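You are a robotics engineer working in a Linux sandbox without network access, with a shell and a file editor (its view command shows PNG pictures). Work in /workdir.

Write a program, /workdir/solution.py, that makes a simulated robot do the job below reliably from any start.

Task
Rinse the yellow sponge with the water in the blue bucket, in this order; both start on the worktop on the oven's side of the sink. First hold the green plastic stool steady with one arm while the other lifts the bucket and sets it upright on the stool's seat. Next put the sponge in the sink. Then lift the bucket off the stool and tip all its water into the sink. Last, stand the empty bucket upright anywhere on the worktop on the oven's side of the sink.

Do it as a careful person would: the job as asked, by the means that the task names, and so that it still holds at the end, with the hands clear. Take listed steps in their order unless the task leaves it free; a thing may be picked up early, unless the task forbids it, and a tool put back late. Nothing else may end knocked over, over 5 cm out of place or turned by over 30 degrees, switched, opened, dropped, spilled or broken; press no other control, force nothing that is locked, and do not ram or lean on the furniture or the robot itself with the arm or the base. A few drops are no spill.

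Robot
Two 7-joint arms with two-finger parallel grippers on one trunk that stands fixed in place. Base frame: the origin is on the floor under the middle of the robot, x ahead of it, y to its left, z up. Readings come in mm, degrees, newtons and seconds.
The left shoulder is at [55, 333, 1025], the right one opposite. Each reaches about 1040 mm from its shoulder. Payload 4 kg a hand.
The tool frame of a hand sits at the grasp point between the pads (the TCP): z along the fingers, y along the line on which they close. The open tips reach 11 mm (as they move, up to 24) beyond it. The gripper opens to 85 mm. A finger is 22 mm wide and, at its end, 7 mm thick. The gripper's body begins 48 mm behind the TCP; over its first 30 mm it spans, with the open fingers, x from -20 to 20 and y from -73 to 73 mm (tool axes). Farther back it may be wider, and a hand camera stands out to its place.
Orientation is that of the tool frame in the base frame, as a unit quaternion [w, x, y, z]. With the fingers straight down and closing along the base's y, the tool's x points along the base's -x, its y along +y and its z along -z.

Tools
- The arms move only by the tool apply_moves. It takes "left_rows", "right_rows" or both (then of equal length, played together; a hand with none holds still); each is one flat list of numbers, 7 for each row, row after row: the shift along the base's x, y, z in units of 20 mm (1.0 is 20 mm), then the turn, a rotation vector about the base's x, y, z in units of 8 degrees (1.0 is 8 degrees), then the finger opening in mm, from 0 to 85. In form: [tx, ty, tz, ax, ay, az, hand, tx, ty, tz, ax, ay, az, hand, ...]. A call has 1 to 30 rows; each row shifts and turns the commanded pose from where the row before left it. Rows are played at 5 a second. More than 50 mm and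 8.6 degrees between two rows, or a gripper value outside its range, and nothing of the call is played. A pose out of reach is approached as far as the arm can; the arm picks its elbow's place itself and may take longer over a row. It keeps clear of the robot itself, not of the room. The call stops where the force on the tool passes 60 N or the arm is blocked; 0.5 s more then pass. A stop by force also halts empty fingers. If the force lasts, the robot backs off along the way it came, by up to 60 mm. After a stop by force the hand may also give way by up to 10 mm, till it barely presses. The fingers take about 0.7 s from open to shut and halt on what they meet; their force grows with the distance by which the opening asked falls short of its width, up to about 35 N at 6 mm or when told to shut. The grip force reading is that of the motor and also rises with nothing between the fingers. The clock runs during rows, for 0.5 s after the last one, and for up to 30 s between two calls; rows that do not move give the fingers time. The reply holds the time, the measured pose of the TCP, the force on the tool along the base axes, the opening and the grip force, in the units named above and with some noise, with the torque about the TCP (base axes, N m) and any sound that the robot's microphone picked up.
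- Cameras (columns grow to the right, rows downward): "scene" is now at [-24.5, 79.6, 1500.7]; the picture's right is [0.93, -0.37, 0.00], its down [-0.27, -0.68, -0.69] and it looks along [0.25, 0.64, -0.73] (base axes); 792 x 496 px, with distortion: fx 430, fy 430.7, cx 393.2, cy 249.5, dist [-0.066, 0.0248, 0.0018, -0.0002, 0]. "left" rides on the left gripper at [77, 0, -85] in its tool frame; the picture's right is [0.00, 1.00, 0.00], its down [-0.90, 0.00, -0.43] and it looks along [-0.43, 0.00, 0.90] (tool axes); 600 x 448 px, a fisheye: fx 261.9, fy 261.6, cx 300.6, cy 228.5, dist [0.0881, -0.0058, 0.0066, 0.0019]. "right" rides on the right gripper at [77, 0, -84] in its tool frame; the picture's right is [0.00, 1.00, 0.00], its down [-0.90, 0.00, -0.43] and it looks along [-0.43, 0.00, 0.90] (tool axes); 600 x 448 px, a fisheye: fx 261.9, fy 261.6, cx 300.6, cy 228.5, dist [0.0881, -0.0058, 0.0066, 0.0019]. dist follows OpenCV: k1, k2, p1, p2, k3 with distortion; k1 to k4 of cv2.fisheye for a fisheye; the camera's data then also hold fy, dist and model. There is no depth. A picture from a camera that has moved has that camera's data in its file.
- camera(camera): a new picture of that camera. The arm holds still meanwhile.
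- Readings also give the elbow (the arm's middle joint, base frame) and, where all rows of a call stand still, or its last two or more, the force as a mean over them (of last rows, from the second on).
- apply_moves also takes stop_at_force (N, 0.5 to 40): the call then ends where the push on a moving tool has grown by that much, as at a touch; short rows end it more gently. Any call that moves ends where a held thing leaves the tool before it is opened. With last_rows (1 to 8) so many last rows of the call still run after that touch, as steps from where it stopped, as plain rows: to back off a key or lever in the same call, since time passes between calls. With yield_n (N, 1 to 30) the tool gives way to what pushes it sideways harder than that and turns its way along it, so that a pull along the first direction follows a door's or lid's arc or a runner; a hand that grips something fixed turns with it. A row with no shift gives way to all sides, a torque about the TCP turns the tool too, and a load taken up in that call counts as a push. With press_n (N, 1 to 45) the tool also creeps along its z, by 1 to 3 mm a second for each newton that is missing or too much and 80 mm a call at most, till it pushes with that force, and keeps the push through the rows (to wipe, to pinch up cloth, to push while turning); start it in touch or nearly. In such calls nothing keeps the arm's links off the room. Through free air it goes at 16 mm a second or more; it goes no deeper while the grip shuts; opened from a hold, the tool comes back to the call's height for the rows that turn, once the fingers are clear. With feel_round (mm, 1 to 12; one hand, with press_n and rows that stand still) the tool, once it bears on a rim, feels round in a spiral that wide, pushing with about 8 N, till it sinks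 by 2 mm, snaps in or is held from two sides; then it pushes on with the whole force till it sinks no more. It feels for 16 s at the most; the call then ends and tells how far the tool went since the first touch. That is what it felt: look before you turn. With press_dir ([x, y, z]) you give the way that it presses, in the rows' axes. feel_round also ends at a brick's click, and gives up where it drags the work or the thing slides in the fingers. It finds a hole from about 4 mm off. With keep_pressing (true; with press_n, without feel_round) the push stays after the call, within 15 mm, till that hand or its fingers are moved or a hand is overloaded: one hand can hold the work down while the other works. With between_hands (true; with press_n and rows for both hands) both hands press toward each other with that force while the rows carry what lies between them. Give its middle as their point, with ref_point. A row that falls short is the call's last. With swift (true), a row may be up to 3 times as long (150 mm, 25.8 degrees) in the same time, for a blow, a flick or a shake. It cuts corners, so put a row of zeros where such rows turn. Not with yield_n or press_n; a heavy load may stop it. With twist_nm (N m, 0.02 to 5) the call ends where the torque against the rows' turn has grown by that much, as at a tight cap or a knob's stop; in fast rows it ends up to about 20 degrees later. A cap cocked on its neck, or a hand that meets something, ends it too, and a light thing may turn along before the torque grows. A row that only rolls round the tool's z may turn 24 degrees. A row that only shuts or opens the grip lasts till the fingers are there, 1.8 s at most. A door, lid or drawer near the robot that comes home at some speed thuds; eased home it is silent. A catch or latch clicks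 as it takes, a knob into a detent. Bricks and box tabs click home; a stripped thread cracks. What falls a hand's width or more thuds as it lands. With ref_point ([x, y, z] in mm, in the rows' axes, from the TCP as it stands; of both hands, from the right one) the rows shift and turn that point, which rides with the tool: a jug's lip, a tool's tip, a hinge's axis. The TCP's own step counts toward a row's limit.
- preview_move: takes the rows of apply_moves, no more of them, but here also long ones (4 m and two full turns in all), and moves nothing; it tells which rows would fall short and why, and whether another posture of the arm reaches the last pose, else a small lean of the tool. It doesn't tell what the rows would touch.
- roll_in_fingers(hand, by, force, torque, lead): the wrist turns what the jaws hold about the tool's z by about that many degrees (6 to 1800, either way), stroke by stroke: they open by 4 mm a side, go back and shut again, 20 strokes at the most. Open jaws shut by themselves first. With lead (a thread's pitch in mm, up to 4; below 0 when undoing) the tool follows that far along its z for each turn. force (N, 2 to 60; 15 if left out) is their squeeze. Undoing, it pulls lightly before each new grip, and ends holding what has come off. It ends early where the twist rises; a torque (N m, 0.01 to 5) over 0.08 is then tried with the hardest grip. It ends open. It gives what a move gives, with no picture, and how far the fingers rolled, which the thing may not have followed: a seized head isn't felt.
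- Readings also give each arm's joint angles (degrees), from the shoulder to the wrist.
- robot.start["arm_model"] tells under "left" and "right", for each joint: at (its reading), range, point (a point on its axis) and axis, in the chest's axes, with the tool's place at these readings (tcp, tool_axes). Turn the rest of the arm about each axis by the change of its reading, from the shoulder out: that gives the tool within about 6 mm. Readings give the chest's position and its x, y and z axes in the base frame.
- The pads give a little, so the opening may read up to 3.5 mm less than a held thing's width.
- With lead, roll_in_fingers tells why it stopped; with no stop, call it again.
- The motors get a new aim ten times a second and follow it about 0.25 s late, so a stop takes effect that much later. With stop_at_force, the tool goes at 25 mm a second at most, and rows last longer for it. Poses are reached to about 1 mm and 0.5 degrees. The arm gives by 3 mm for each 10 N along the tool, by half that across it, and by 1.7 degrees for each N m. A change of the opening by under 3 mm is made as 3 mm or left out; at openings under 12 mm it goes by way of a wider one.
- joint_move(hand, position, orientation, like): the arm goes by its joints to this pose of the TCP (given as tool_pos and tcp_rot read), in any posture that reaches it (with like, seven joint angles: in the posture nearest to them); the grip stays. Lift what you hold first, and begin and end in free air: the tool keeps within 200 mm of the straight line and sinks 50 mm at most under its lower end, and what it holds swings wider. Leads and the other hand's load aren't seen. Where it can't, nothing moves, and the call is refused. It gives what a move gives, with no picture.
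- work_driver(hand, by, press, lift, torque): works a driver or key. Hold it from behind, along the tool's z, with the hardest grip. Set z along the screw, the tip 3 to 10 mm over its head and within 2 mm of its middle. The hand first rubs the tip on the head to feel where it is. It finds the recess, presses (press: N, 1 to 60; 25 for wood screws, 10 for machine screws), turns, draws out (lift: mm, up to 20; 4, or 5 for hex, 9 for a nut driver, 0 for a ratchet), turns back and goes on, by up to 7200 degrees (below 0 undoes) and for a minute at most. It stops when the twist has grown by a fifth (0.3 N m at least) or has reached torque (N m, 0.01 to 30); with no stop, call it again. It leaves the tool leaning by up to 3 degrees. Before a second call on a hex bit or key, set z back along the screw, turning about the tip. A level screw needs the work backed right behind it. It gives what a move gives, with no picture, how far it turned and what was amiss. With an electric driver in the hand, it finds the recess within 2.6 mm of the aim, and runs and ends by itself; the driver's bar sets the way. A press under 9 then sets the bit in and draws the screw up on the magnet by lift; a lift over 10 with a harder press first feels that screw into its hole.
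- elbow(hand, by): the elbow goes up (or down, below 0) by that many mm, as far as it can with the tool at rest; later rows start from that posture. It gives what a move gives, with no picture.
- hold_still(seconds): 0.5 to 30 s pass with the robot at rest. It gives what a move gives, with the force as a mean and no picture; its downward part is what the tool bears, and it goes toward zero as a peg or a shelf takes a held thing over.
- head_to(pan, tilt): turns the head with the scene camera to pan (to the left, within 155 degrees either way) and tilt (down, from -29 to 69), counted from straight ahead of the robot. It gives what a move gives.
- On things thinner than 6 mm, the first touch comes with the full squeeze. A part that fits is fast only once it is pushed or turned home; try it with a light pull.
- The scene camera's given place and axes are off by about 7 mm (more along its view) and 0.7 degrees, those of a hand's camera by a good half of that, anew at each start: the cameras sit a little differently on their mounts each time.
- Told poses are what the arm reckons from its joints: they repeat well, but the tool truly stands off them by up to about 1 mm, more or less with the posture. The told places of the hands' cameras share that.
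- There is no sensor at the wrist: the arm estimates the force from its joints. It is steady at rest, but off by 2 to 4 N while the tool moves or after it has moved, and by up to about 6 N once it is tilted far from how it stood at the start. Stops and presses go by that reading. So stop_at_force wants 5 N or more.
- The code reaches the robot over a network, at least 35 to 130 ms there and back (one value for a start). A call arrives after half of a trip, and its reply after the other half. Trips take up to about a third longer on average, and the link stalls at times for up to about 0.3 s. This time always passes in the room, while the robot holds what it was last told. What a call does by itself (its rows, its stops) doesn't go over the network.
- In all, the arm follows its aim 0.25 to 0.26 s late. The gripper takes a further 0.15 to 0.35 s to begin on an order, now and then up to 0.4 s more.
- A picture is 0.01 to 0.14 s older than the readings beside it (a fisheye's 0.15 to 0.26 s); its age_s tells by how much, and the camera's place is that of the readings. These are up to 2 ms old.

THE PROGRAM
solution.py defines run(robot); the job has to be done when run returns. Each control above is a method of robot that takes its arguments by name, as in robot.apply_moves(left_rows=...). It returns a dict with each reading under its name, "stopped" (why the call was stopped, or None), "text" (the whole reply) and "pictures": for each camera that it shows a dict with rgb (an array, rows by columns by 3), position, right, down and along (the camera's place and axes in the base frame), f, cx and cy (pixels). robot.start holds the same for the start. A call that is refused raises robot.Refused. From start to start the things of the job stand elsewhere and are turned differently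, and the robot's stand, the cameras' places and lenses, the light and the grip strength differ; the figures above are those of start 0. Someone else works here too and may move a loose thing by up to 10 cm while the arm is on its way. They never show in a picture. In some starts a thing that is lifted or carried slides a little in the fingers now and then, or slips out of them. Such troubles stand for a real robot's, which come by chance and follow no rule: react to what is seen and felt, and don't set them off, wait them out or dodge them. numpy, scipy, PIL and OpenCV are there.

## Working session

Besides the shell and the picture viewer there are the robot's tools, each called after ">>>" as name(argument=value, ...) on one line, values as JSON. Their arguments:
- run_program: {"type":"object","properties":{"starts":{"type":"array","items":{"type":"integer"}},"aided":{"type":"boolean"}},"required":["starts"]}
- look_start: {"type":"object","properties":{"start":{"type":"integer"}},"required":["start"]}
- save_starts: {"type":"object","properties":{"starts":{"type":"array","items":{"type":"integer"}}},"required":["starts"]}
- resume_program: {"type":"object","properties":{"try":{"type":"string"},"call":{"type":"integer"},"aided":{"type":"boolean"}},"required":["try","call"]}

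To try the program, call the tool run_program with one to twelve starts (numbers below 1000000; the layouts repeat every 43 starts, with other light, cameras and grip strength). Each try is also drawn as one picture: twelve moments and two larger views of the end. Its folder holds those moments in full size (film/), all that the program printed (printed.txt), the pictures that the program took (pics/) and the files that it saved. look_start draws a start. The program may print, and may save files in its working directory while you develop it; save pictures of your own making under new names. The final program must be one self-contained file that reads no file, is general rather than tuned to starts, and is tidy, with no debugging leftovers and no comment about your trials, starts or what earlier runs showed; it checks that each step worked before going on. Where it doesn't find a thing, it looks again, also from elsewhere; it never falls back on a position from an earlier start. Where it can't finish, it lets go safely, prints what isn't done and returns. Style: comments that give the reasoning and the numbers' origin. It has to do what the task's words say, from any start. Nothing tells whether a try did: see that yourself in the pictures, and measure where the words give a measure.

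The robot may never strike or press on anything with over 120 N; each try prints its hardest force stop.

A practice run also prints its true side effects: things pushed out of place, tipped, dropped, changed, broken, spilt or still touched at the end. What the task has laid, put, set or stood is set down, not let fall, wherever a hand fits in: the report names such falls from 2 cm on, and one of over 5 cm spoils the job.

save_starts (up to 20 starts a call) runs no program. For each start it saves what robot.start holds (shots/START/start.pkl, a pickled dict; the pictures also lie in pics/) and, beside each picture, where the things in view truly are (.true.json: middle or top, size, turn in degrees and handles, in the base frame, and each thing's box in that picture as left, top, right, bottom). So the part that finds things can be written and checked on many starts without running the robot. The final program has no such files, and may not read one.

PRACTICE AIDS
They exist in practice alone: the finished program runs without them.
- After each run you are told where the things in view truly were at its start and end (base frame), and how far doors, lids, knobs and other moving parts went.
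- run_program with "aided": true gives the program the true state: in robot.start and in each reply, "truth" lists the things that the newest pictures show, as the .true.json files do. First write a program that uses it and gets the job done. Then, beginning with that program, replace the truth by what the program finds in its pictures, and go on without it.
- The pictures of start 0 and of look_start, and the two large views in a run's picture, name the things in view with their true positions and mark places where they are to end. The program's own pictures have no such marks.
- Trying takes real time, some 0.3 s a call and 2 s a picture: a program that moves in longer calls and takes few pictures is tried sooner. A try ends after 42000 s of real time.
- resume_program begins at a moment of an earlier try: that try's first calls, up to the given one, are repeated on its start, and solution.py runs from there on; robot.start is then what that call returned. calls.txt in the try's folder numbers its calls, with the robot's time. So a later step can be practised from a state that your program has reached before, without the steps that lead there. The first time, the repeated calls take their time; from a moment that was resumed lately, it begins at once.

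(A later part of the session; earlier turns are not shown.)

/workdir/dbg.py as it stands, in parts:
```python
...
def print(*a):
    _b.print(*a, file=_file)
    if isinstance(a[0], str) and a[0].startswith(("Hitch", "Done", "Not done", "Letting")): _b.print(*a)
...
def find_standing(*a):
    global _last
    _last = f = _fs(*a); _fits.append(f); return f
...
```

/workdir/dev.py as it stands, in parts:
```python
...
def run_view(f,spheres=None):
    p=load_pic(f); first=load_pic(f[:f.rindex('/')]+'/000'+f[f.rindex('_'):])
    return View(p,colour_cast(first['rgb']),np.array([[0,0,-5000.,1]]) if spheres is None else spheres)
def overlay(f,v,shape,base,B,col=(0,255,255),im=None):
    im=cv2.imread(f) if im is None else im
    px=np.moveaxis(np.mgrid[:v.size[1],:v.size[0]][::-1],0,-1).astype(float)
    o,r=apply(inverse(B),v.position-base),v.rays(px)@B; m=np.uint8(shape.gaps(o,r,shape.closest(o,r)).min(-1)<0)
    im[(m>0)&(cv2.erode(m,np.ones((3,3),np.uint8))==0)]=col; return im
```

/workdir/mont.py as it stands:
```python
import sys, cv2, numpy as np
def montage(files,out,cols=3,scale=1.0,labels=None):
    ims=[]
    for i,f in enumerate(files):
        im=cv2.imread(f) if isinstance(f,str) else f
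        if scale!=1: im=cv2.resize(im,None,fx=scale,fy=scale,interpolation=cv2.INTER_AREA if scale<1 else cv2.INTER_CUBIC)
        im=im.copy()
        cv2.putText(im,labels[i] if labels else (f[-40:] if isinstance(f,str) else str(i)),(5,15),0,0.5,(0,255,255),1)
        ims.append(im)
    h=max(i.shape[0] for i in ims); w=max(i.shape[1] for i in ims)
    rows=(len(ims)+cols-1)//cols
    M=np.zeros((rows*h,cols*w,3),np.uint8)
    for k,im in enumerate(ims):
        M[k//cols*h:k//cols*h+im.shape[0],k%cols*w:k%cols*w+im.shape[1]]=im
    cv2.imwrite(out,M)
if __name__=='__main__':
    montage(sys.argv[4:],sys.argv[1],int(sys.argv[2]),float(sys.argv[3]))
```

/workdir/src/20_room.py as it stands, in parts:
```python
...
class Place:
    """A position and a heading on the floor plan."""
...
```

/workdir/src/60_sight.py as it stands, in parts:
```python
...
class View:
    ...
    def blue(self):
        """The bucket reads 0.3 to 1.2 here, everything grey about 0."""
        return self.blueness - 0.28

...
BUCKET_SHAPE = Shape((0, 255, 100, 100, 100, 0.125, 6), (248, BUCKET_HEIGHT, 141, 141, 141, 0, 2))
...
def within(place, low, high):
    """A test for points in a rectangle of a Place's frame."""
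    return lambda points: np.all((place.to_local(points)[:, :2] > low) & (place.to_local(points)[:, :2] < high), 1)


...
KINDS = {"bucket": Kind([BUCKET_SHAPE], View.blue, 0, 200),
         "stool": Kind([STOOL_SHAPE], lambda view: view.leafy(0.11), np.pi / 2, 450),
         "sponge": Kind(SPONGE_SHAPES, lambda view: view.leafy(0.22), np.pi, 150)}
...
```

>>> run_program(starts=[29,48,56,70,47,84,74,80,44], aided=true)

```text
start 29: the program ran to its end; ended at 333 s after 138 calls; force stops 0; side effects: none; picture: runs/021_start29/film.png
truly, at the start (base frame, mm): plastic stool middle [480.0, -177.0, 225.0], turned 141.0 degrees; bucket middle [741.0, -725.0, 1042.0], turned -93.0 degrees; green stool seat top [480.0, -177.0, 450.0], turned 141.0 degrees; sponge middle [528.0, -849.0, 926.0]; sink bowl inside top [128.0, -893.0, 740.0], turned 180.0 degrees; sink bowl middle [128.0, -894.0, 752.0], turned 180.0 degrees; bucket handle middle [608.0, -718.0, 1148.0], turned to 93.0 degrees (shut 93.0, open -93.0)
truly, at the end (base frame, mm): plastic stool middle [477.0, -177.0, 225.0], turned 140.0 degrees; bucket middle [600.0, -729.0, 1042.0], turned -91.0 degrees; green stool seat top [477.0, -177.0, 450.0], turned 140.0 degrees; sponge middle [182.0, -854.0, 756.0]; sink bowl inside top [128.0, -893.0, 740.0], turned 180.0 degrees; sink bowl middle [128.0, -894.0, 752.0], turned 180.0 degrees; bucket handle middle [468.0, -727.0, 1148.0], turned to 93.0 degrees (shut 93.0, open -93.0)
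truly, parts that move: bucket handle turns from 93 (shut) to -93 (open) degrees: 93 at the start, 78.6 to 93 on the way, 93 at the end; kitchen scale tare button slides from 0 (shut) to 2 (open) mm: -0 at the start, -0 to -0 on the way, -0 at the end; top baking unit drawer slides from 0 (shut) to 475 (open) mm: 0 at the start, 0 to 0 on the way, 0 at the end; second baking unit drawer slides from 0 (shut) to 475 (open) mm: 0 at the start, 0 to 0 on the way, 0 at the end; tap spout turns from 0 (shut) to 60 (open) degrees: 0 at the start, 0 to 0 on the way, 0 at the end; tap lever turns from 0 (shut) to 40 (open) degrees: -0 at the start, -0 to -0 on the way, -0 at the end; left baking unit sink cupboard door turns from 0 (shut) to 94 (open) degrees: 0 at the start, 0 to 0 on the way, 0 at the end
Done.

start 48: the program ran to its end; ended at 500 s after 200 calls; force stops 0; side effects: none; picture: runs/021_start48/film.png
truly, at the start (base frame, mm): plastic stool middle [125.0, 613.0, 225.0], turned 95.0 degrees; bucket middle [518.0, 696.0, 1042.0], turned -55.0 degrees; green stool seat top [125.0, 613.0, 450.0], turned 95.0 degrees; sponge middle [837.0, 604.0, 926.0]; sink bowl inside top [593.0, 228.0, 740.0], turned -90.0 degrees; sink bowl middle [595.0, 228.0, 752.0], turned -90.0 degrees; bucket handle middle [410.0, 619.0, 1148.0], turned to 93.0 degrees (shut 93.0, open -93.0); tap spout middle [750.0, 228.0, 1182.0], turned to 0.0 degrees (shut 0.0, open 60.0); pastry brush middle [460.0, -320.0, 916.0], turned -178.0 degrees; tap lever middle [828.0, 168.0, 982.0], turned to -0.0 degrees (shut 0.0, open 40.0); kitchen timer middle [780.0, -150.0, 1407.0], turned -76.0 degrees
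truly, at the end (base frame, mm): plastic stool middle [121.0, 614.0, 225.0], turned 95.0 degrees; bucket middle [410.0, 628.0, 1042.0], turned -67.0 degrees; green stool seat top [121.0, 614.0, 450.0], turned 95.0 degrees; sponge middle [837.0, 604.0, 926.0]; sink bowl inside top [593.0, 228.0, 740.0], turned -90.0 degrees; sink bowl middle [595.0, 228.0, 752.0], turned -90.0 degrees; bucket handle middle [288.0, 576.0, 1148.0], turned to 93.0 degrees (shut 93.0, open -93.0)
truly, parts that move: bucket handle turns from 93 (shut) to -93 (open) degrees: 93 at the start, 93 to 93 on the way, 93 at the end; tap spout turns from 0 (shut) to 60 (open) degrees: 0 at the start, 0 to 0 on the way, 0 at the end; tap lever turns from 0 (shut) to 40 (open) degrees: -0 at the start, -0 to -0 on the way, -0 at the end; kitchen scale tare button slides from 0 (shut) to 2 (open) mm: -0 at the start, -0 to -0 on the way, -0 at the end; top baking unit drawer slides from 0 (shut) to 475 (open) mm: 0 at the start, 0 to 0 on the way, 0 at the end; second baking unit drawer slides from 0 (shut) to 475 (open) mm: 0 at the start, 0 to 0 on the way, 0 at the end; left baking unit sink cupboard door turns from 0 (shut) to 94 (open) degrees: 0 at the start, 0 to 0 on the way, 0 at the end; top deck oven temperature dial turns from 0 (shut) to 270 (open) degrees: -0 at the start, -0 to -0 on the way, -0 at the end
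Hitch: no route leads to the stool.
Hitch: the bucket was not found.
Hitch: no route leads to the stool.
Hitch: no way was found to hold the stool and bring the bucket.
Hitch: the bucket was not found.
Not done: set the bucket on the held stool; put the sponge in the sink; tip the water into the sink and stand the bucket on the worktop; leave the stool where it stood.

start 56: the program ran to its end; ended at 802 s after 344 calls; force stops 0; side effects: none; picture: runs/021_start56/film.png
truly, at the start (base frame, mm): plastic stool middle [5.0, 676.0, 225.0], turned 150.0 degrees; bucket middle [429.0, 812.0, 1042.0], turned -139.0 degrees; green stool seat top [5.0, 676.0, 450.0], turned 150.0 degrees; sponge middle [773.0, 894.0, 926.0]; sink bowl inside top [593.0, 328.0, 740.0], turned -90.0 degrees; sink bowl middle [594.0, 328.0, 752.0], turned -90.0 degrees; pastry brush middle [460.0, -220.0, 916.0], turned -178.0 degrees; bucket handle middle [342.0, 913.0, 1148.0], turned to 93.0 degrees (shut 93.0, open -93.0); tap spout middle [750.0, 328.0, 1182.0], turned to 0.0 degrees (shut 0.0, open 60.0); washing-up liquid middle [800.0, -170.0, 1022.0], turned -90.0 degrees; oil pot middle [420.0, -330.0, 933.0], turned 90.0 degrees
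truly, at the end (base frame, mm): plastic stool middle [-7.0, 689.0, 225.0], turned 152.0 degrees; bucket middle [501.0, 746.0, 1042.0], turned -177.0 degrees; green stool seat top [-7.0, 689.0, 450.0], turned 152.0 degrees; sink bowl inside top [593.0, 328.0, 740.0], turned -90.0 degrees; sink bowl middle [594.0, 328.0, 752.0], turned -90.0 degrees; left baking unit sink cupboard door middle [327.0, 522.0, 443.0], turned to 0.0 degrees (shut 0.0, open 94.0)
truly, parts that move: bucket handle turns from 93 (shut) to -93 (open) degrees: 93 at the start, 73.1 to 93 on the way, 93 at the end; tap spout turns from 0 (shut) to 60 (open) degrees: 0 at the start, 0 to 0 on the way, 0 at the end; top deck oven temperature dial turns from 0 (shut) to 270 (open) degrees: -0 at the start, -0 to -0 on the way, -0 at the end; left baking unit sink cupboard door turns from 0 (shut) to 94 (open) degrees: 0 at the start, 0 to 0 on the way, 0 at the end; top baking unit drawer slides from 0 (shut) to 475 (open) mm: 0 at the start, 0 to 0 on the way, 0 at the end; kitchen scale tare button slides from 0 (shut) to 2 (open) mm: -0 at the start, -0 to -0 on the way, -0 at the end; second baking unit drawer slides from 0 (shut) to 475 (open) mm: 0 at the start, 0 to 0 on the way, 0 at the end; tap lever turns from 0 (shut) to 40 (open) degrees: -0 at the start, -0 to -0 on the way, -0 at the end
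Hitch: the stool does not show where it was.
Hitch: the bucket was not found.
Hitch: the bucket was not found.
Hitch: the bucket was not found.
Done.

start 70: the program ran to its end; ended at 760 s after 287 calls; force stops 0; side effects: none; picture: runs/021_start70/film.png
truly, at the start (base frame, mm): plastic stool middle [70.0, 570.0, 225.0], turned -132.0 degrees; bucket middle [515.0, 715.0, 1042.0], turned 170.0 degrees; green stool seat top [70.0, 570.0, 450.0], turned -132.0 degrees; sponge middle [765.0, 664.0, 926.0]; sink bowl inside top [593.0, 228.0, 740.0], turned -90.0 degrees; sink bowl middle [595.0, 228.0, 752.0], turned -90.0 degrees; tap spout middle [750.0, 228.0, 1182.0], turned to 0.0 degrees (shut 0.0, open 60.0)
truly, at the end (base frame, mm): plastic stool middle [68.0, 563.0, 225.0], turned -135.0 degrees; bucket middle [454.0, 675.0, 1042.0], turned -163.0 degrees; green stool seat top [68.0, 563.0, 450.0], turned -135.0 degrees; sink bowl middle [595.0, 228.0, 752.0], turned -90.0 degrees; left baking unit sink cupboard door middle [327.0, 422.0, 443.0], turned to 0.0 degrees (shut 0.0, open 94.0)
truly, parts that move: tap spout turns from 0 (shut) to 60 (open) degrees: 0 at the start, 0 to 0 on the way, 0 at the end; bucket handle turns from 93 (shut) to -93 (open) degrees: 93 at the start, 77.7 to 93 on the way, 93 at the end; kitchen scale tare button slides from 0 (shut) to 2 (open) mm: -0 at the start, -0 to -0 on the way, -0 at the end; top baking unit drawer slides from 0 (shut) to 475 (open) mm: 0 at the start, 0 to 0 on the way, 0 at the end; second baking unit drawer slides from 0 (shut) to 475 (open) mm: 0 at the start, 0 to 0 on the way, 0 at the end; left baking unit sink cupboard door turns from 0 (shut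) to 94 (open) degrees: 0 at the start, 0 to 0 on the way, 0 at the end; tap lever turns from 0 (shut) to 40 (open) degrees: -0 at the start, -0 to -0 on the way, -0 at the end; right baking unit sink cupboard door turns from 0 (shut) to 94 (open) degrees: 0 at the start, 0 to 0 on the way, 0 at the end
Hitch: no route leads to the bucket's place.
Hitch: the bucket was not found.
Hitch: the stool does not show where it was.
Done.

start 47: the program ran to its end; ended at 643 s after 263 calls; force stops 0; side effects: none; picture: runs/021_start47/film.png
truly, at the start (base frame, mm): plastic stool middle [263.0, -449.0, 225.0], turned 65.0 degrees; bucket middle [713.0, -150.0, 1042.0], turned 65.0 degrees; green stool seat top [263.0, -449.0, 450.0], turned 65.0 degrees; sink bowl inside top [843.0, -622.0, 740.0], turned -90.0 degrees; sink bowl middle [845.0, -622.0, 752.0], turned -90.0 degrees; left baking unit worktop top [838.0, 7.0, 910.0], turned -90.0 degrees; kitchen scale tare button middle [662.0, 145.0, 929.0], slid to -0.0 (shut 0.0, open 2.0); bucket handle middle [833.0, -206.0, 1148.0], turned to 93.0 degrees (shut 93.0, open -93.0); kitchen scale middle [748.0, 200.0, 919.0], turned -90.0 degrees
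truly, at the end (base frame, mm): plastic stool middle [257.0, -450.0, 225.0], turned 64.0 degrees; bucket middle [700.0, -196.0, 1042.0], turned 63.0 degrees; green stool seat top [257.0, -450.0, 450.0], turned 64.0 degrees; sink bowl inside top [843.0, -622.0, 740.0], turned -90.0 degrees; sink bowl middle [845.0, -622.0, 752.0], turned -90.0 degrees; left baking unit worktop top [838.0, 7.0, 910.0], turned -90.0 degrees; left baking unit sink cupboard door middle [577.0, -428.0, 443.0], turned to 0.0 degrees (shut 0.0, open 94.0)
truly, parts that move: kitchen scale tare button slides from 0 (shut) to 2 (open) mm: -0 at the start, -0 to -0 on the way, -0 at the end; bucket handle turns from 93 (shut) to -93 (open) degrees: 93 at the start, 71.1 to 93 on the way, 93 at the end; tap spout turns from 0 (shut) to 60 (open) degrees: 0 at the start, 0 to 0 on the way, 0 at the end; tap lever turns from 0 (shut) to 40 (open) degrees: -0 at the start, -0 to -0 on the way, -0 at the end; left baking unit sink cupboard door turns from 0 (shut) to 94 (open) degrees: 0 at the start, 0 to 0 on the way, 0 at the end; top baking unit drawer slides from 0 (shut) to 475 (open) mm: 0 at the start, 0 to 0 on the way, 0 at the end; right baking unit sink cupboard door turns from 0 (shut) to 94 (open) degrees: 0 at the start, 0 to 0 on the way, 0 at the end; second baking unit drawer slides from 0 (shut) to 475 (open) mm: 0 at the start, 0 to 0 on the way, 0 at the end
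Hitch: the sponge does not show where it was.
Hitch: the right arm was stopped on its way.
Done.

start 84: the program ran to its end; ended at 696 s after 301 calls; force stops 0; side effects: none; picture: runs/021_start84/film.png
truly, at the start (base frame, mm): plastic stool middle [277.0, -419.0, 225.0], turned -93.0 degrees; bucket middle [624.0, -254.0, 1042.0], turned 58.0 degrees; green stool seat top [277.0, -419.0, 450.0], turned -93.0 degrees; sink bowl inside top [793.0, -672.0, 740.0], turned -90.0 degrees; sink bowl middle [795.0, -672.0, 752.0], turned -90.0 degrees; left baking unit worktop top [788.0, -44.0, 910.0], turned -90.0 degrees; kitchen scale tare button middle [520.0, 95.0, 929.0], slid to -0.0 (shut 0.0, open 2.0); kitchen scale middle [606.0, 150.0, 919.0], turned -90.0 degrees
truly, at the end (base frame, mm): plastic stool middle [255.0, -413.0, 225.0], turned -90.0 degrees; bucket middle [636.0, -188.0, 1042.0], turned 52.0 degrees; green stool seat top [255.0, -413.0, 450.0], turned -90.0 degrees; sink bowl inside top [793.0, -672.0, 740.0], turned -90.0 degrees; sink bowl middle [795.0, -672.0, 752.0], turned -90.0 degrees; left baking unit worktop top [788.0, -44.0, 910.0], turned -90.0 degrees; left baking unit sink cupboard door middle [527.0, -478.0, 443.0], turned to 0.0 degrees (shut 0.0, open 94.0)
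truly, parts that move: kitchen scale tare button slides from 0 (shut) to 2 (open) mm: -0 at the start, -0 to -0 on the way, -0 at the end; bucket handle turns from 93 (shut) to -93 (open) degrees: 93 at the start, 78.7 to 93 on the way, 93 at the end; tap spout turns from 0 (shut) to 60 (open) degrees: 0 at the start, 0 to 0 on the way, 0 at the end; left baking unit sink cupboard door turns from 0 (shut) to 94 (open) degrees: 0 at the start, 0 to 0 on the way, 0 at the end; top baking unit drawer slides from 0 (shut) to 475 (open) mm: 0 at the start, 0 to 0 on the way, 0 at the end; tap lever turns from 0 (shut) to 40 (open) degrees: -0 at the start, -0 to -0 on the way, -0 at the end; second baking unit drawer slides from 0 (shut) to 475 (open) mm: 0 at the start, 0 to 0 on the way, 0 at the end; right baking unit sink cupboard door turns from 0 (shut) to 94 (open) degrees: 0 at the start, 0 to 0 on the way, 0 at the end
Hitch: the bucket was not found.
Done.

start 74: the program ran to its end; ended at 501 s after 224 calls; force stops 0; side effects: none; picture: runs/021_start74/film.png
truly, at the start (base frame, mm): plastic stool middle [-4.0, 621.0, 225.0], turned -127.0 degrees; bucket middle [449.0, 616.0, 1042.0], turned 176.0 degrees; green stool seat top [-4.0, 621.0, 450.0], turned -127.0 degrees; sponge middle [879.0, 634.0, 926.0]; sink bowl inside top [643.0, 178.0, 740.0], turned -90.0 degrees; sink bowl middle [645.0, 178.0, 752.0], turned -90.0 degrees; bucket handle middle [457.0, 748.0, 1148.0], turned to 93.0 degrees (shut 93.0, open -93.0); tap spout middle [800.0, 178.0, 1182.0], turned to 0.0 degrees (shut 0.0, open 60.0)
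truly, at the end (base frame, mm): plastic stool middle [-4.0, 625.0, 225.0], turned -127.0 degrees; bucket middle [529.0, 655.0, 1042.0], turned -163.0 degrees; sink bowl inside top [643.0, 178.0, 740.0], turned -90.0 degrees; sink bowl middle [645.0, 178.0, 752.0], turned -90.0 degrees; bucket handle middle [491.0, 782.0, 1148.0], turned to 93.0 degrees (shut 93.0, open -93.0); tap spout middle [800.0, 178.0, 1182.0], turned to 0.0 degrees (shut 0.0, open 60.0)
truly, parts that move: bucket handle turns from 93 (shut) to -93 (open) degrees: 93 at the start, 88.4 to 93 on the way, 93 at the end; tap spout turns from 0 (shut) to 60 (open) degrees: 0 at the start, 0 to 0 on the way, 0 at the end; kitchen scale tare button slides from 0 (shut) to 2 (open) mm: -0 at the start, -0 to -0 on the way, -0 at the end; top baking unit drawer slides from 0 (shut) to 475 (open) mm: 0 at the start, 0 to 0 on the way, 0 at the end; top deck oven temperature dial turns from 0 (shut) to 270 (open) degrees: 0 at the start, 0 to 0 on the way, 0 at the end; left baking unit sink cupboard door turns from 0 (shut) to 94 (open) degrees: 0 at the start, 0 to 0 on the way, 0 at the end; right baking unit sink cupboard door turns from 0 (shut) to 94 (open) degrees: 0 at the start, 0 to 0 on the way, 0 at the end; bottom deck oven temperature dial turns from 0 (shut) to 270 (open) degrees: -0 at the start, -0 to -0 on the way, -0 at the end
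Hitch: the bucket was not found.
Done.

start 80: the program ran to its end; ended at 577 s after 249 calls; force stops 0; side effects: none; picture: runs/021_start80/film.png
truly, at the start (base frame, mm): plastic stool middle [35.0, 604.0, 225.0], turned -162.0 degrees; bucket middle [449.0, 583.0, 1042.0], turned 32.0 degrees; green stool seat top [35.0, 604.0, 450.0], turned -162.0 degrees; sponge middle [725.0, 751.0, 926.0]; sink bowl inside top [543.0, 178.0, 740.0], turned -90.0 degrees; sink bowl middle [545.0, 178.0, 752.0], turned -90.0 degrees; bucket handle middle [519.0, 470.0, 1148.0], turned to 93.0 degrees (shut 93.0, open -93.0); tap spout middle [700.0, 178.0, 1182.0], turned to 0.0 degrees (shut 0.0, open 60.0); tap lever middle [778.0, 118.0, 982.0], turned to -0.0 degrees (shut 0.0, open 40.0)
truly, at the end (base frame, mm): plastic stool middle [35.0, 605.0, 225.0], turned -162.0 degrees; bucket middle [436.0, 636.0, 1042.0], turned 9.0 degrees; green stool seat top [35.0, 605.0, 450.0], turned -162.0 degrees; sink bowl inside top [543.0, 178.0, 740.0], turned -90.0 degrees; sink bowl middle [545.0, 178.0, 752.0], turned -90.0 degrees; bucket handle middle [458.0, 505.0, 1148.0], turned to 93.0 degrees (shut 93.0, open -93.0); tap spout middle [700.0, 178.0, 1182.0], turned to 0.0 degrees (shut 0.0, open 60.0)
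truly, parts that move: bucket handle turns from 93 (shut) to -93 (open) degrees: 93 at the start, 79.8 to 93 on the way, 93 at the end; tap spout turns from 0 (shut) to 60 (open) degrees: 0 at the start, 0 to 0 on the way, 0 at the end; tap lever turns from 0 (shut) to 40 (open) degrees: -0 at the start, -0 to -0 on the way, -0 at the end; kitchen scale tare button slides from 0 (shut) to 2 (open) mm: -0 at the start, -0 to -0 on the way, -0 at the end; top baking unit drawer slides from 0 (shut) to 475 (open) mm: 0 at the start, 0 to 0 on the way, 0 at the end; top deck oven temperature dial turns from 0 (shut) to 270 (open) degrees: -0 at the start, -0 to -0 on the way, -0 at the end; second baking unit drawer slides from 0 (shut) to 475 (open) mm: 0 at the start, 0 to 0 on the way, 0 at the end; bottom deck oven temperature dial turns from 0 (shut) to 270 (open) degrees: 0 at the start, 0 to 0 on the way, 0 at the end
Hitch: the bucket was not found.
Done.

start 44: the program ran to its end; ended at 419 s after 177 calls; force stops 0; side effects: none; picture: runs/021_start44/film.png
truly, at the start (base frame, mm): plastic stool middle [14.0, 598.0, 225.0], turned -168.0 degrees; bucket middle [458.0, 624.0, 1042.0], turned 99.0 degrees; green stool seat top [14.0, 598.0, 450.0], turned -168.0 degrees; sponge middle [796.0, 634.0, 926.0]; sink bowl inside top [543.0, 178.0, 740.0], turned -90.0 degrees; sink bowl middle [545.0, 178.0, 752.0], turned -90.0 degrees; bucket handle middle [589.0, 644.0, 1148.0], turned to 93.0 degrees (shut 93.0, open -93.0); tap spout middle [700.0, 178.0, 1182.0], turned to 0.0 degrees (shut 0.0, open 60.0); tap lever middle [778.0, 118.0, 982.0], turned to -0.0 degrees (shut 0.0, open 40.0)
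truly, at the end (base frame, mm): plastic stool middle [14.0, 600.0, 225.0], turned -168.0 degrees; bucket middle [441.0, 639.0, 1042.0], turned 68.0 degrees; green stool seat top [14.0, 600.0, 450.0], turned -168.0 degrees; sponge middle [493.0, 247.0, 756.0]; sink bowl inside top [543.0, 178.0, 740.0], turned -90.0 degrees; sink bowl middle [545.0, 178.0, 752.0], turned -90.0 degrees; bucket handle middle [564.0, 590.0, 1148.0], turned to 93.0 degrees (shut 93.0, open -93.0)
truly, parts that move: bucket handle turns from 93 (shut) to -93 (open) degrees: 93 at the start, 78.1 to 93 on the way, 93 at the end; tap spout turns from 0 (shut) to 60 (open) degrees: 0 at the start, 0 to 0 on the way, 0 at the end; tap lever turns from 0 (shut) to 40 (open) degrees: -0 at the start, -0 to -0 on the way, -0 at the end; kitchen scale tare button slides from 0 (shut) to 2 (open) mm: -0 at the start, -0 to -0 on the way, -0 at the end; top baking unit drawer slides from 0 (shut) to 475 (open) mm: 0 at the start, 0 to 0 on the way, 0 at the end; second baking unit drawer slides from 0 (shut) to 475 (open) mm: 0 at the start, 0 to 0 on the way, 0 at the end; top deck oven temperature dial turns from 0 (shut) to 270 (open) degrees: -0 at the start, -0 to -0 on the way, -0 at the end; bottom deck oven temperature dial turns from 0 (shut) to 270 (open) degrees: 0 at the start, 0 to 0 on the way, 0 at the end
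Done.
```

```bash
cd /workdir && cat runs/021_start48/log.txt | sed -e 's/ sp \[.*//' | cut -c1-210 | head -150
```

```text
   #0 sight bucket hand True [516, 684] y0 910.0 [h265 seen 558 stray 0.00 firm 88] [h265 seen 271 stray 0.00 firm 31]
   #0 sight stool hand True [139, 599] y5 0.0 [h450 seen 566 stray 0.00 firm 48] [h450 seen 383 stray 0.00 firm 33] [h450 seen 913 stray 0.00 firm 138]
   kitchen [599, 231] 270.3 None
   bucket [516, 684] y0 stool [139, 599] y5
   #3 sight bucket hand True [522, 698] y0 err [4, 2] 145 910.0 [h265 seen 293 stray 0.00 firm 75]
   kitchen [597, 231] 270.5 ('err', [4, 3])
   heading 135 lead 0.1
   #8 sight bucket hand True [522, 696] y135 err [4, 0] -80 910.0 [h265 seen 311 stray 0.00 firm 100]
   kitchen [597, 230] 270.6 ('err', [4, 2])
   heading 175 lead 1.6
   #13 sight bucket hand True [521, 698] y175 err [3, 2] -39 910.0 [h265 seen 421 stray 0.00 firm 127]
   kitchen [599, 231] 270.2 ('err', [6, 3])
   heading 205 lead 3.6
  41.0 #13 measured bucket [521, 698] y205 err [3, 2] -9 | b [518, 696, 1042] y-145 t0 st [125, 613] 95
   #19 sight stool hand True [118, 624] y4 err [-7, 11] 0 0.0 [h450 seen 532 stray 0.01 firm 68]
  54.4 #19 measured stool [118, 624] y4 err [-7, 11] 0 | b [518, 696, 1042] y-145 t0 st [125, 613] 95
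   PLAN hold 10s ('right', 'press', 1, 'ease -11', 'left sc -19 rooms [40, 4] scores [-8, -11] grip 8')
  85.2 #20  grip 0 F [-1.3, 0.0, -0.9] w 0.0 q [59, 46, 17, 27, 134, -49, -157] | b [518, 696, 1042] y-145 t0 st [125, 613] 95
   no route 1s
Hitch: no route leads to the stool.
  88.0 #21 == let_go | b [518, 696, 1042] y-145 t0 st [125, 613] 95
   #26 sight bucket hand True [521, 702] y205 err [3, 6] -9 910.0 [h265 seen 298 stray 0.00 firm 84]
   kitchen [596, 230] 270.7 ('err', [3, 2])
   heading 270 lead 0.0
   #29 sight bucket hand True [527, 689] y270 err [9, -7] 55 910.0 [h265 seen 488 stray 0.00 firm 76]
   kitchen [597, 230] 270.6 ('err', [4, 2])
   heading 150 lead 0.5
   #32 sight bucket head True [529, 685] y150 err [11, -11] -65 910.0 [h265 seen 620 stray 0.00 firm 117]
   #35 sight bucket head True [529, 684] y150 err [11, -12] -65 910.0 [h265 seen 642 stray 0.00 firm 121]
   #38 sight bucket head True [528, 684] y150 err [10, -12] -65 910.0 [h265 seen 624 stray 0.00 firm 122]
   #43 sight bucket hand False None 910.0 
   #46 sight bucket head True [529, 685] y150 err [11, -11] -65 910.0 [h265 seen 583 stray 0.00 firm 110]
Hitch: the bucket was not found.
 122.9 #46 == let_go | b [518, 696, 1042] y-145 t0 st [125, 613] 95
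   #50 sight bucket hand True [524, 694] y150 err [6, -2] -65 910.0 [h265 seen 478 stray 0.00 firm 108]
   kitchen [596, 229] 270.7 ('err', [3, 1])
   heading 205 lead 0.0
   #53 sight bucket hand True [526, 699] y205 err [8, 3] -9 910.0 [h265 seen 304 stray 0.00 firm 51]
   kitchen [596, 230] 270.7 ('err', [3, 2])
   heading 210 lead 1.5
   #56 sight bucket head True [529, 682] y210 err [11, -14] -4 910.0 [h265 seen 514 stray 0.00 firm 111]
   #59 sight bucket head True [529, 684] y210 err [11, -12] -4 910.0 [h265 seen 526 stray 0.00 firm 103]
   #64 sight bucket hand True [525, 695] y210 err [7, -1] -4 910.0 [h265 seen 378 stray 0.00 firm 89]
   kitchen [596, 231] 270.7 ('err', [3, 3])
   heading 210 lead 0.6
 155.6 #64 measured bucket [525, 695] y210 err [7, -1] -4 | b [518, 696, 1042] y-145 t0 st [125, 613] 95
   #70 sight stool hand True [133, 613] y5 err [8, 0] 0 0.0 [h450 seen 458 stray 0.00 firm 62]
 167.4 #70 measured stool [133, 613] y5 err [8, 0] 0 | b [518, 696, 1042] y-145 t0 st [125, 613] 95
   PLAN hold 6s []
   PLAN draw 1s [-140, 0, 0] ('left', 35)
   PLAN hold 16s ('right', 'press', 30, 'ease 26', 'left sc 18 rooms [40, 40] scores [31, 29] grip 7')
      REFUSED joint_move it found no way there; nothing moved
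 209.2 #72  STRAYED want [70, 58, 19, 31, 49, -8, -36] F [-0.9, -1.1, -0.6] w 85.1 q [62, 59, -14, 30, -12, -4, 53] | b [518, 696, 1042] y-145 t0 st [125, 613] 95
 209.2 #72  NOT AT off [292, 88, 478] 81.3 deg T [0.48, -0.58, -0.34] stopped None | clock: 209.2 F [-0.9, -1.1, -0.6] w 85.1 q [62, 59, -14, 30, -12, -4, 53] | b [518, 696, 1042] y-145 t0 st [125, 613] 95
   #76 recheck stool [132, 611] y4 err [7, -2] 0 [h450 seen 702 stray 0.24 firm 102]
 225.3 #77  reach 2 14 free off [0, 0, 0] F [-0.2, 1.5, 1.3] w 85.1 q [-160, 119, -3, 73, -27, 36, 4] | b [518, 696, 1042] y-145 t0 st [125, 613] 95
 227.6 #78  grip 0 F [1.8, 0.4, 3.2] w 55.7 q [-158, 119, -3, 72, -27, 37, 2] | b [518, 696, 1042] y-145 t0 st [128, 613] 95
 229.0 #79  reach 3 14 TOUCH off [129, 0, 0] F [-0.8, 2.3, 1.3] w 53.2 q [-159, 119, -2, 70, -27, 39, 2] | b [518, 696, 1042] y-145 t0 st [119, 613] 95
 232.9 #81  reach 5  free off [0, -1, -1] F [-0.7, -0.2, 0.4] w 85.1 q [-162, 107, 1, 76, -26, 46, 2] | b [518, 696, 1042] y-145 t0 st [121, 614] 95
   #85 sight stool hand True [113, 625] y5 err [-8, 11] 0 0.0 [h450 seen 496 stray 0.00 firm 59]
 240.3 #85 measured stool [113, 625] y5 err [-8, 11] 0 | b [518, 696, 1042] y-145 t0 st [121, 614] 95
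 240.3 #85 == draw_stool | b [518, 696, 1042] y-145 t0 st [121, 614] 95
   PLAN hold 8s ('right', 'press', 0, 'ease -19', 'left sc -20 rooms [40, 4] scores [30, -20] grip 7')
 269.2 #86  grip 0 F [1.2, -0.9, -0.9] w 0.0 q [81, 72, 14, 32, 152, -58, -110] | b [518, 696, 1042] y-145 t0 st [121, 614] 95
   no route 1s
Hitch: no route leads to the stool.
 271.9 #87 == let_go | b [518, 696, 1042] y-145 t0 st [121, 614] 95
   #92 sight bucket hand True [523, 697] y210 err [5, 1] -4 910.0 [h265 seen 278 stray 0.00 firm 71]
   kitchen [596, 229] 270.7 ('err', [3, 1])
   heading 225 lead 0.3
   #97 sight bucket hand True [525, 694] y225 err [7, -2] 9 910.0 [h265 seen 370 stray 0.00 firm 91]
   kitchen [596, 229] 270.7 ('err', [3, 1])
   heading 225 lead 0.2
   #100 sight bucket head True [531, 679] y225 err [13, -17] 9 910.0 [h265 seen 612 stray 0.00 firm 93]
   #103 sight bucket head True [531, 680] y225 err [13, -16] 9 910.0 [h265 seen 608 stray 0.00 firm 97]
   #106 sight bucket hand True [524, 689] y225 err [6, -7] 9 910.0 [h265 seen 398 stray 0.00 firm 74]
   kitchen [596, 229] 270.7 ('err', [3, 1])
   heading 220 lead 1.4
 300.1 #106 measured bucket [524, 689] y220 err [6, -7] 4 | b [518, 696, 1042] y-145 t0 st [121, 614] 95
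   #111 sight stool hand True [131, 628] y5 err [10, 14] 0 0.0 [h450 seen 906 stray 0.00 firm 116]
 314.2 #111 measured stool [131, 628] y5 err [10, 14] 0 | b [518, 696, 1042] y-145 t0 st [121, 614] 95
   PLAN hold 8s []
   #114 sight sponge head False None 910.0 
   #117 sight sponge head False None 910.0 
   #121 sight sponge hand False None 910.0 [h32 seen 91 stray 0.00 firm 5] [h65 seen 69 stray 0.00 firm 5] [h95 seen 83 stray 0.00 firm 11]
   #124 sight sponge head False None 910.0 
   #127 sight sponge head False None 910.0 
   #131 sight sponge hand True [835, 603] y37 err [-2, -1] 910.0 [h32 seen 164 stray 0.00 firm 22] [h65 seen 96 stray 0.00 firm 2] [h95 seen 105 stray 0.00 firm 1]
   #135 sight sponge hand True [835, 605] y32 err [-2, 1] 910.0 [h32 seen 240 stray 0.00 firm 42] [h65 seen 76 stray 0.37 firm 11] [h95 seen 92 stray 0.29 firm 17]
   kitchen [597, 229] 270.6 ('err', [4, 1])
 365.8 #135 measured sponge [835, 605] y32 err [-2, 1] | b [518, 696, 1042] y-145 t0 st [121, 614] 95
   #140 recheck bucket [530, 686] y220 err [12, -10] 4 [h265 seen 500 stray 0.00 firm 67]
 376.6 #141  reach 0  free off [0, 0, 0] F [-1.7, 1.1, 1.3] w 60.5 q [-4, 46, 32, 19, 16, 94, -45] | b [518, 696, 1042] y-145 t0 st [121, 614] 95
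 380.6 #142  reach 1 14 free off [-1, 1, 3] F [-0.9, 1.0, 6.7] w 60.5 q [3, 40, 33, 50, 19, 73, -55] | b [518, 696, 1042] y-145 t0 st [121, 614] 95
 382.9 #143  grip 0 F [-1.8, 0.6, 5.5] w 12.1 q [3, 40, 33, 50, 19, 73, -54] | b [531, 685, 1042] y-143 t0 st [121, 614] 95
 384.7 #144  reach 2  free off [1, -1, -2] F [-3.4, 0.8, -2.7] w 12.3 q [5, 22, 35, 70, 20, 57, -60] | b [494, 695, 1064] y-144 t14 st [121, 614] 95
 386.6 #145  reach 3  free off [0, 1, 1] F [-0.7, 0.2, -1.6] w 12.3 q [3, 6, 36, 87, 19, 43, -62] | b [453, 707, 1076] y-146 t29 st [121, 614] 95
 388.1 #146  reach 4  free off [3, -1, 0] F [0.1, 1.7, -9.6] w 9.9 q [2, 6, 36, 78, 15, 50, -57] | b [489, 706, 1117] y-150 t40 st [121, 614] 95
 389.2 #147  weight 11.4 F [-2.5, 2.1, -11.4] w 9.7 q [1, 6, 36, 77, 14, 52, -55] | b [480, 707, 1118] y-149 t38 st [121, 614] 95
 389.2 #147 == lift_bucket | b [480, 707, 1118] y-149 t38 st [121, 614] 95
   carry route 6 stops, rooms min [141, 54, 53] ends [205, 55, 72] [152, 55, 75] 0s
      REFUSED joint_move it found no way there; nothing moved
 394.7 #149  STRAYED want [33, 11, 103, 79, -26, 55, -12] F [-1.6, -0.9, -8.7] w 9.9 q [-3, 0, 50, 78, -1, 52, -30] | b [370, 782, 1135] y-150 t38 st [121, 614] 95
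 394.7 #149  NOT AT off [59, 107, 19] 10.0 deg T [-0.42, -0.08, -0.07] stopped None | clock: 394.7 F [-1.6, -0.9, -8.7] w 9.9 q [-3, 0, 50, 78, -1, 52, -30] | b [370, 782, 1135] y-150 t38 st [121, 614] 95
   carry route 4 stops, rooms min [141, 35, 48] ends [190, 74, 73] [152, 55, 75] 0s
 403.3 #154  weight 8.6 F [-3.1, 1.0, -8.6] w 9.7 q [49, 26, 147, 96, -54, 76, 23] | b [316, 682, 1117] y-161 t38 st [121, 614] 95
 405.9 #155  reach 3 7 TOUCH off [0, 0, 3] F [-1.7, -0.5, -5.8] w 9.7 q [49, 28, 146, 103, -56, 72, 28] | b [316, 681, 1078] y-161 t38 st [121, 614] 95
 411.0 #156  reach 2 18 free off [0, 0, 7] F [-2.0, 1.0, -0.3] w 9.9 q [46, 43, 132, 98, -53, 70, 16] | b [372, 653, 1071] y-157 t22 st [121, 614] 95
 417.3 #157  reach 1 18 free off [0, -1, 4] F [0.2, 2.5, 0.8] w 12.1 q [50, 43, 106, 92, -29, 56, -10] | b [411, 629, 1043] y-158 t0 st [121, 614] 95
 418.5 #158  reach 1 14 TOUCH off [0, 1, 4] F [0.1, 0.7, -1.1] w 12.1 q [50, 44, 106, 92, -28, 56, -10] | b [410, 629, 1043] y-157 t0 st [121, 614] 95
 422.2 #160  reach 0  free off [0, 1, 0] F [-0.5, -0.4, 1.0] w 60.7 q [47, 40, 107, 77, -24, 69, -13] | b [410, 628, 1042] y-157 t0 st [121, 614] 95
 423.8 #161 == set_bucket_down | b [410, 628, 1042] y-157 t0 st [121, 614] 95
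   #164 sight bucket hand True [413, 633] y-27 err [3, 5] 129 910.0 [h265 seen 291 stray 0.00 firm 82]
   kitchen [596, 228] 270.7 ('err', [3, 0])
   heading 195 lead 0.1
   #168 sight bucket hand True [416, 629] y195 err [6, 1] -8 910.0 [h265 seen 297 stray 0.00 firm 55]
   kitchen [597, 229] 270.6 ('err', [4, 1])
   heading 200 lead 2.4
   #171 sight bucket hand True [413, 630] y200 err [3, 2] -3 910.0 [h265 seen 283 stray 0.00 firm 66]
   kitchen [597, 228] 270.6 ('err', [4, 0])
   heading 200 lead 3.3
 439.4 #171 measured bucket [413, 630] y200 err [3, 2] -3 | b [410, 628, 1042] y-157 t0 st [121, 614] 95
 439.4 #171 == relay_bucket | b [410, 628, 1042] y-157 t0 st [121, 614] 95
   PLAN hold 9s []
Hitch: no way was found to hold the stool and bring the bucket.
 439.4 #171 == let_go | b [410, 628, 1042] y-157 t0 st [121, 614] 95
   #174 sight bucket hand True [415, 625] y200 err [5, -3] -3 910.0 [h265 seen 317 stray 0.00 firm 65]
   kitchen [597, 229] 270.6 ('err', [4, 1])
   heading 135 lead 0.2
   #179 sight bucket hand True [418, 625] y135 err [8, -3] -68 910.0 [h265 seen 430 stray 0.00 firm 73]
   kitchen [597, 228] 270.6 ('err', [4, 0])
   heading 95 lead 0.3
   #182 sight bucket head True [423, 614] y95 err [13, -14] -108 910.0 [h265 seen 620 stray 0.00 firm 111]
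   #185 sight bucket head True [423, 614] y95 err [13, -14] -108 910.0 [h265 seen 628 stray 0.00 firm 113]
   #188 sight bucket hand False None 910.0 [h265 seen 138 stray 0.00 firm 10]
   #191 sight bucket head True [423, 614] y95 err [13, -14] -108 910.0 [h265 seen 633 stray 0.00 firm 119]
   #195 sight bucket hand False None 910.0 
   #198 sight bucket head True [423, 613] y95 err [13, -15] -108 910.0 [h265 seen 620 stray 0.00 firm 114]
Hitch: the bucket was not found.
 499.9 #198 == let_go | b [410, 628, 1042] y-157 t0 st [121, 614] 95
Not done: set the bucket on the held stool; put the sponge in the sink; tip the water into the sink and stand the bucket on the worktop; leave the stool where it stood.
```

```bash
cd /workdir && ls runs/021_start48/pics | head -40 && python3 mont.py v/a.png 3 0.8 $(ls runs/021_start48/pics/*_{left,right}.png | sort | sed -n 3,11p)
```

```text
000_left.json
000_left.png
000_right.json
000_right.png
000_scene.json
000_scene.png
004_left.json
004_left.png
010_right.json
010_right.png
018_right.json
018_right.png
026_left.json
026_left.png
036_left.json
036_left.png
039_right.json
039_right.png
043_scene.json
043_scene.png
046_scene.json
046_scene.png
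049_scene.json
049_scene.png
055_left.json
055_left.png
059_scene.json
059_scene.png
064_left.json
064_left.png
067_right.json
067_right.png
071_scene.json
071_scene.png
074_scene.json
074_scene.png
080_right.json
080_right.png
087_left.json
087_left.png
```

View /workdir/v/a.png

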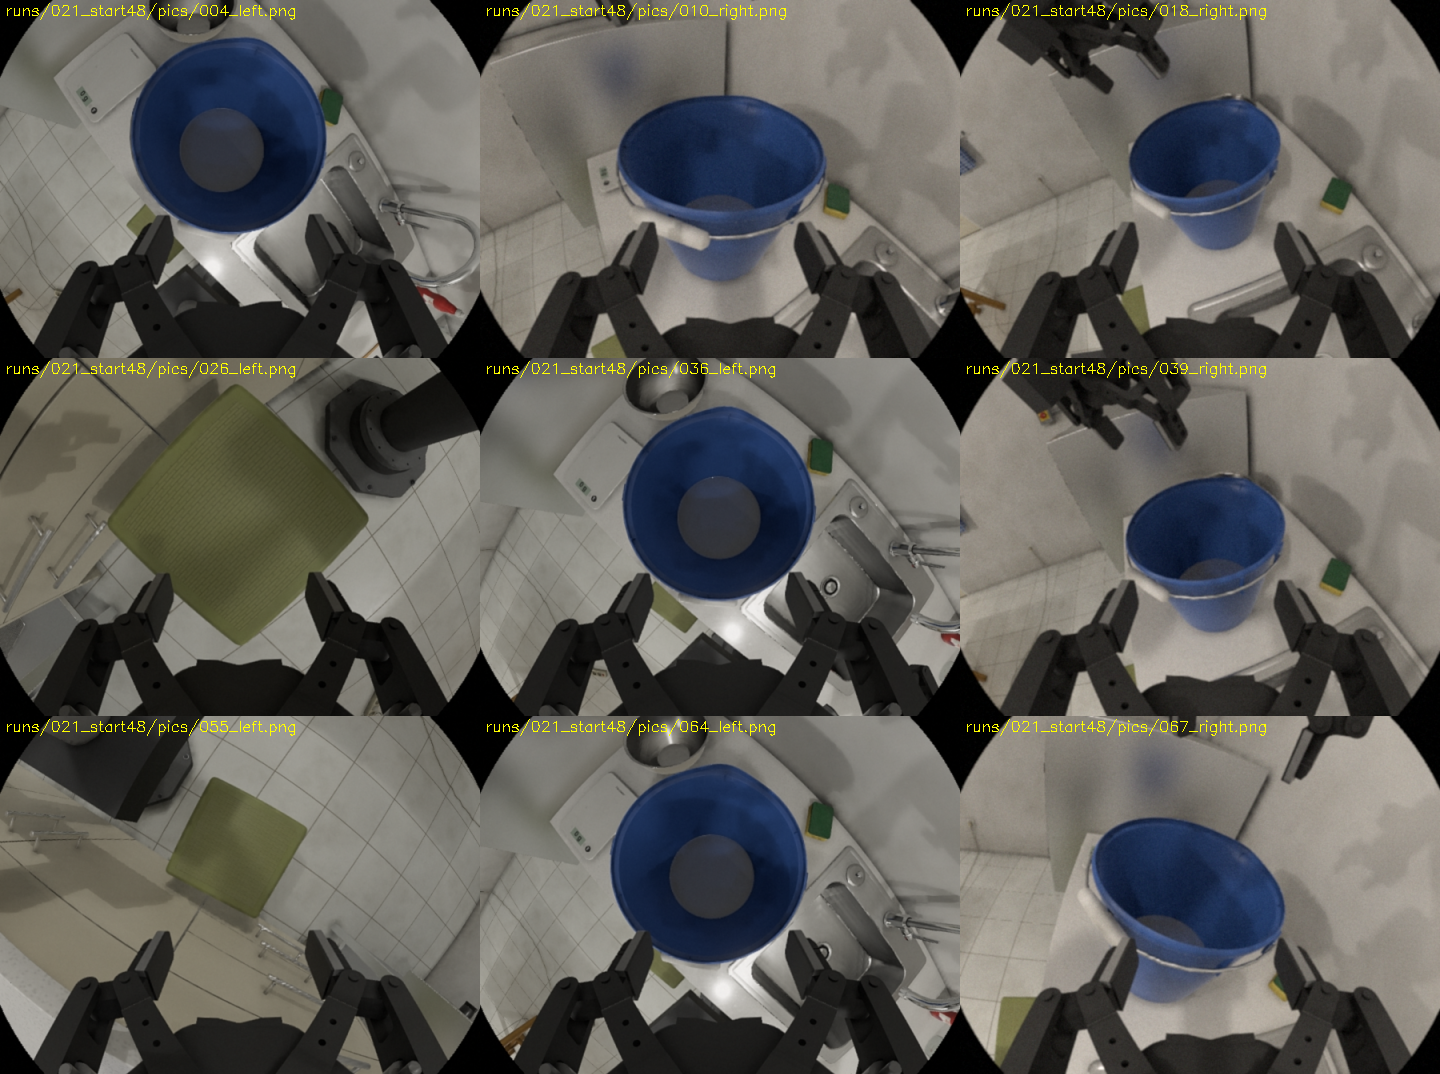

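```bash
cd /workdir && cat > t28.py <<'EOF'
from dev import *
import sys
ims=[]
for f in ['runs/021_start48/pics/004_left.png','runs/021_start48/pics/036_left.png','runs/021_start48/pics/018_right.png']:
    v=run_view(f); K=Place(593,228,-np.pi/2)
    fit=find_standing(v,KINDS['bucket'],BUCKET_SHAPE,910,within(K,(-900,-350),(-230,320)),Place(518,696))
    print(fit.place.origin,fit[1:4],v.position,v.focal,v.centre)
    im=overlay(f,v,BUCKET_SHAPE,np.array([518,696,910.]),np.eye(3))
    m=np.uint8(v.blue()>0); im[(m>0)&(cv2.erode(m,np.ones((3,3),np.uint8))==0)]=(0,0,255); ims.append(im)
cv2.imwrite('v/a.png',np.hstack(ims))
EOF
python3 t28.py; cat runs/021_start48/pics/004_left.json; grep -h "sight bucket hand" runs/021_*/log.txt | awk '{print $(NF-4)}' | tr '\n' ' '
```

```text
[515. 704.   0.] (np.float64(306.4390542984322), np.float64(0.0), np.float64(71.98638944799701)) [ 456.  676. 1440.] [262. 262.] [301. 228.]
[516. 705.   0.] (np.float64(306.57047142745273), np.float64(0.0), np.float64(78.9858859449119)) [ 480.  663. 1449.] [262. 262.] [301. 228.]
[521. 698.   0.] (np.float64(421.79830888236813), np.float64(0.0), np.float64(127.90605224537592)) [ 470.  392. 1393.] [262. 262.] [301. 228.]
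{"position": [456.4, 676.1, 1440.1], "right": [0.7625, -0.6295, 0.1499], "down": [-0.6425, -0.7639, 0.0597], "along": [0.077, -0.1418, -0.9869], "f": 261.9, "cx": 300.6, "cy": 228.5, "fy": 261.6, "dist": [0.0881, -0.0058, 0.0066, 0.0019], "model": "fisheye", "age_s": 0.206}45 742 510 685 649 458 643 545 631 338 598 66 601 622 439 582 551 584 644 271 293 311 421 298 488 bucket 478 304 378 278 370 398 291 297 283 317 430 138 bucket 53 398 684 382 653 437 667 bucket 390 681 503 447 bucket 535 478 427 470 73 585 416 425 741 526 647 273 330 732 728 539 364 405 261 bucket 550 262 464 631 587 255 389 bucket 569 558 464 601 563 405 615 527 179 485 526 574 472 618 585 523 205 191 379 610 406 430 270 417 597 535 588 407 569 566 576 224 410 bucket 508 620 
```

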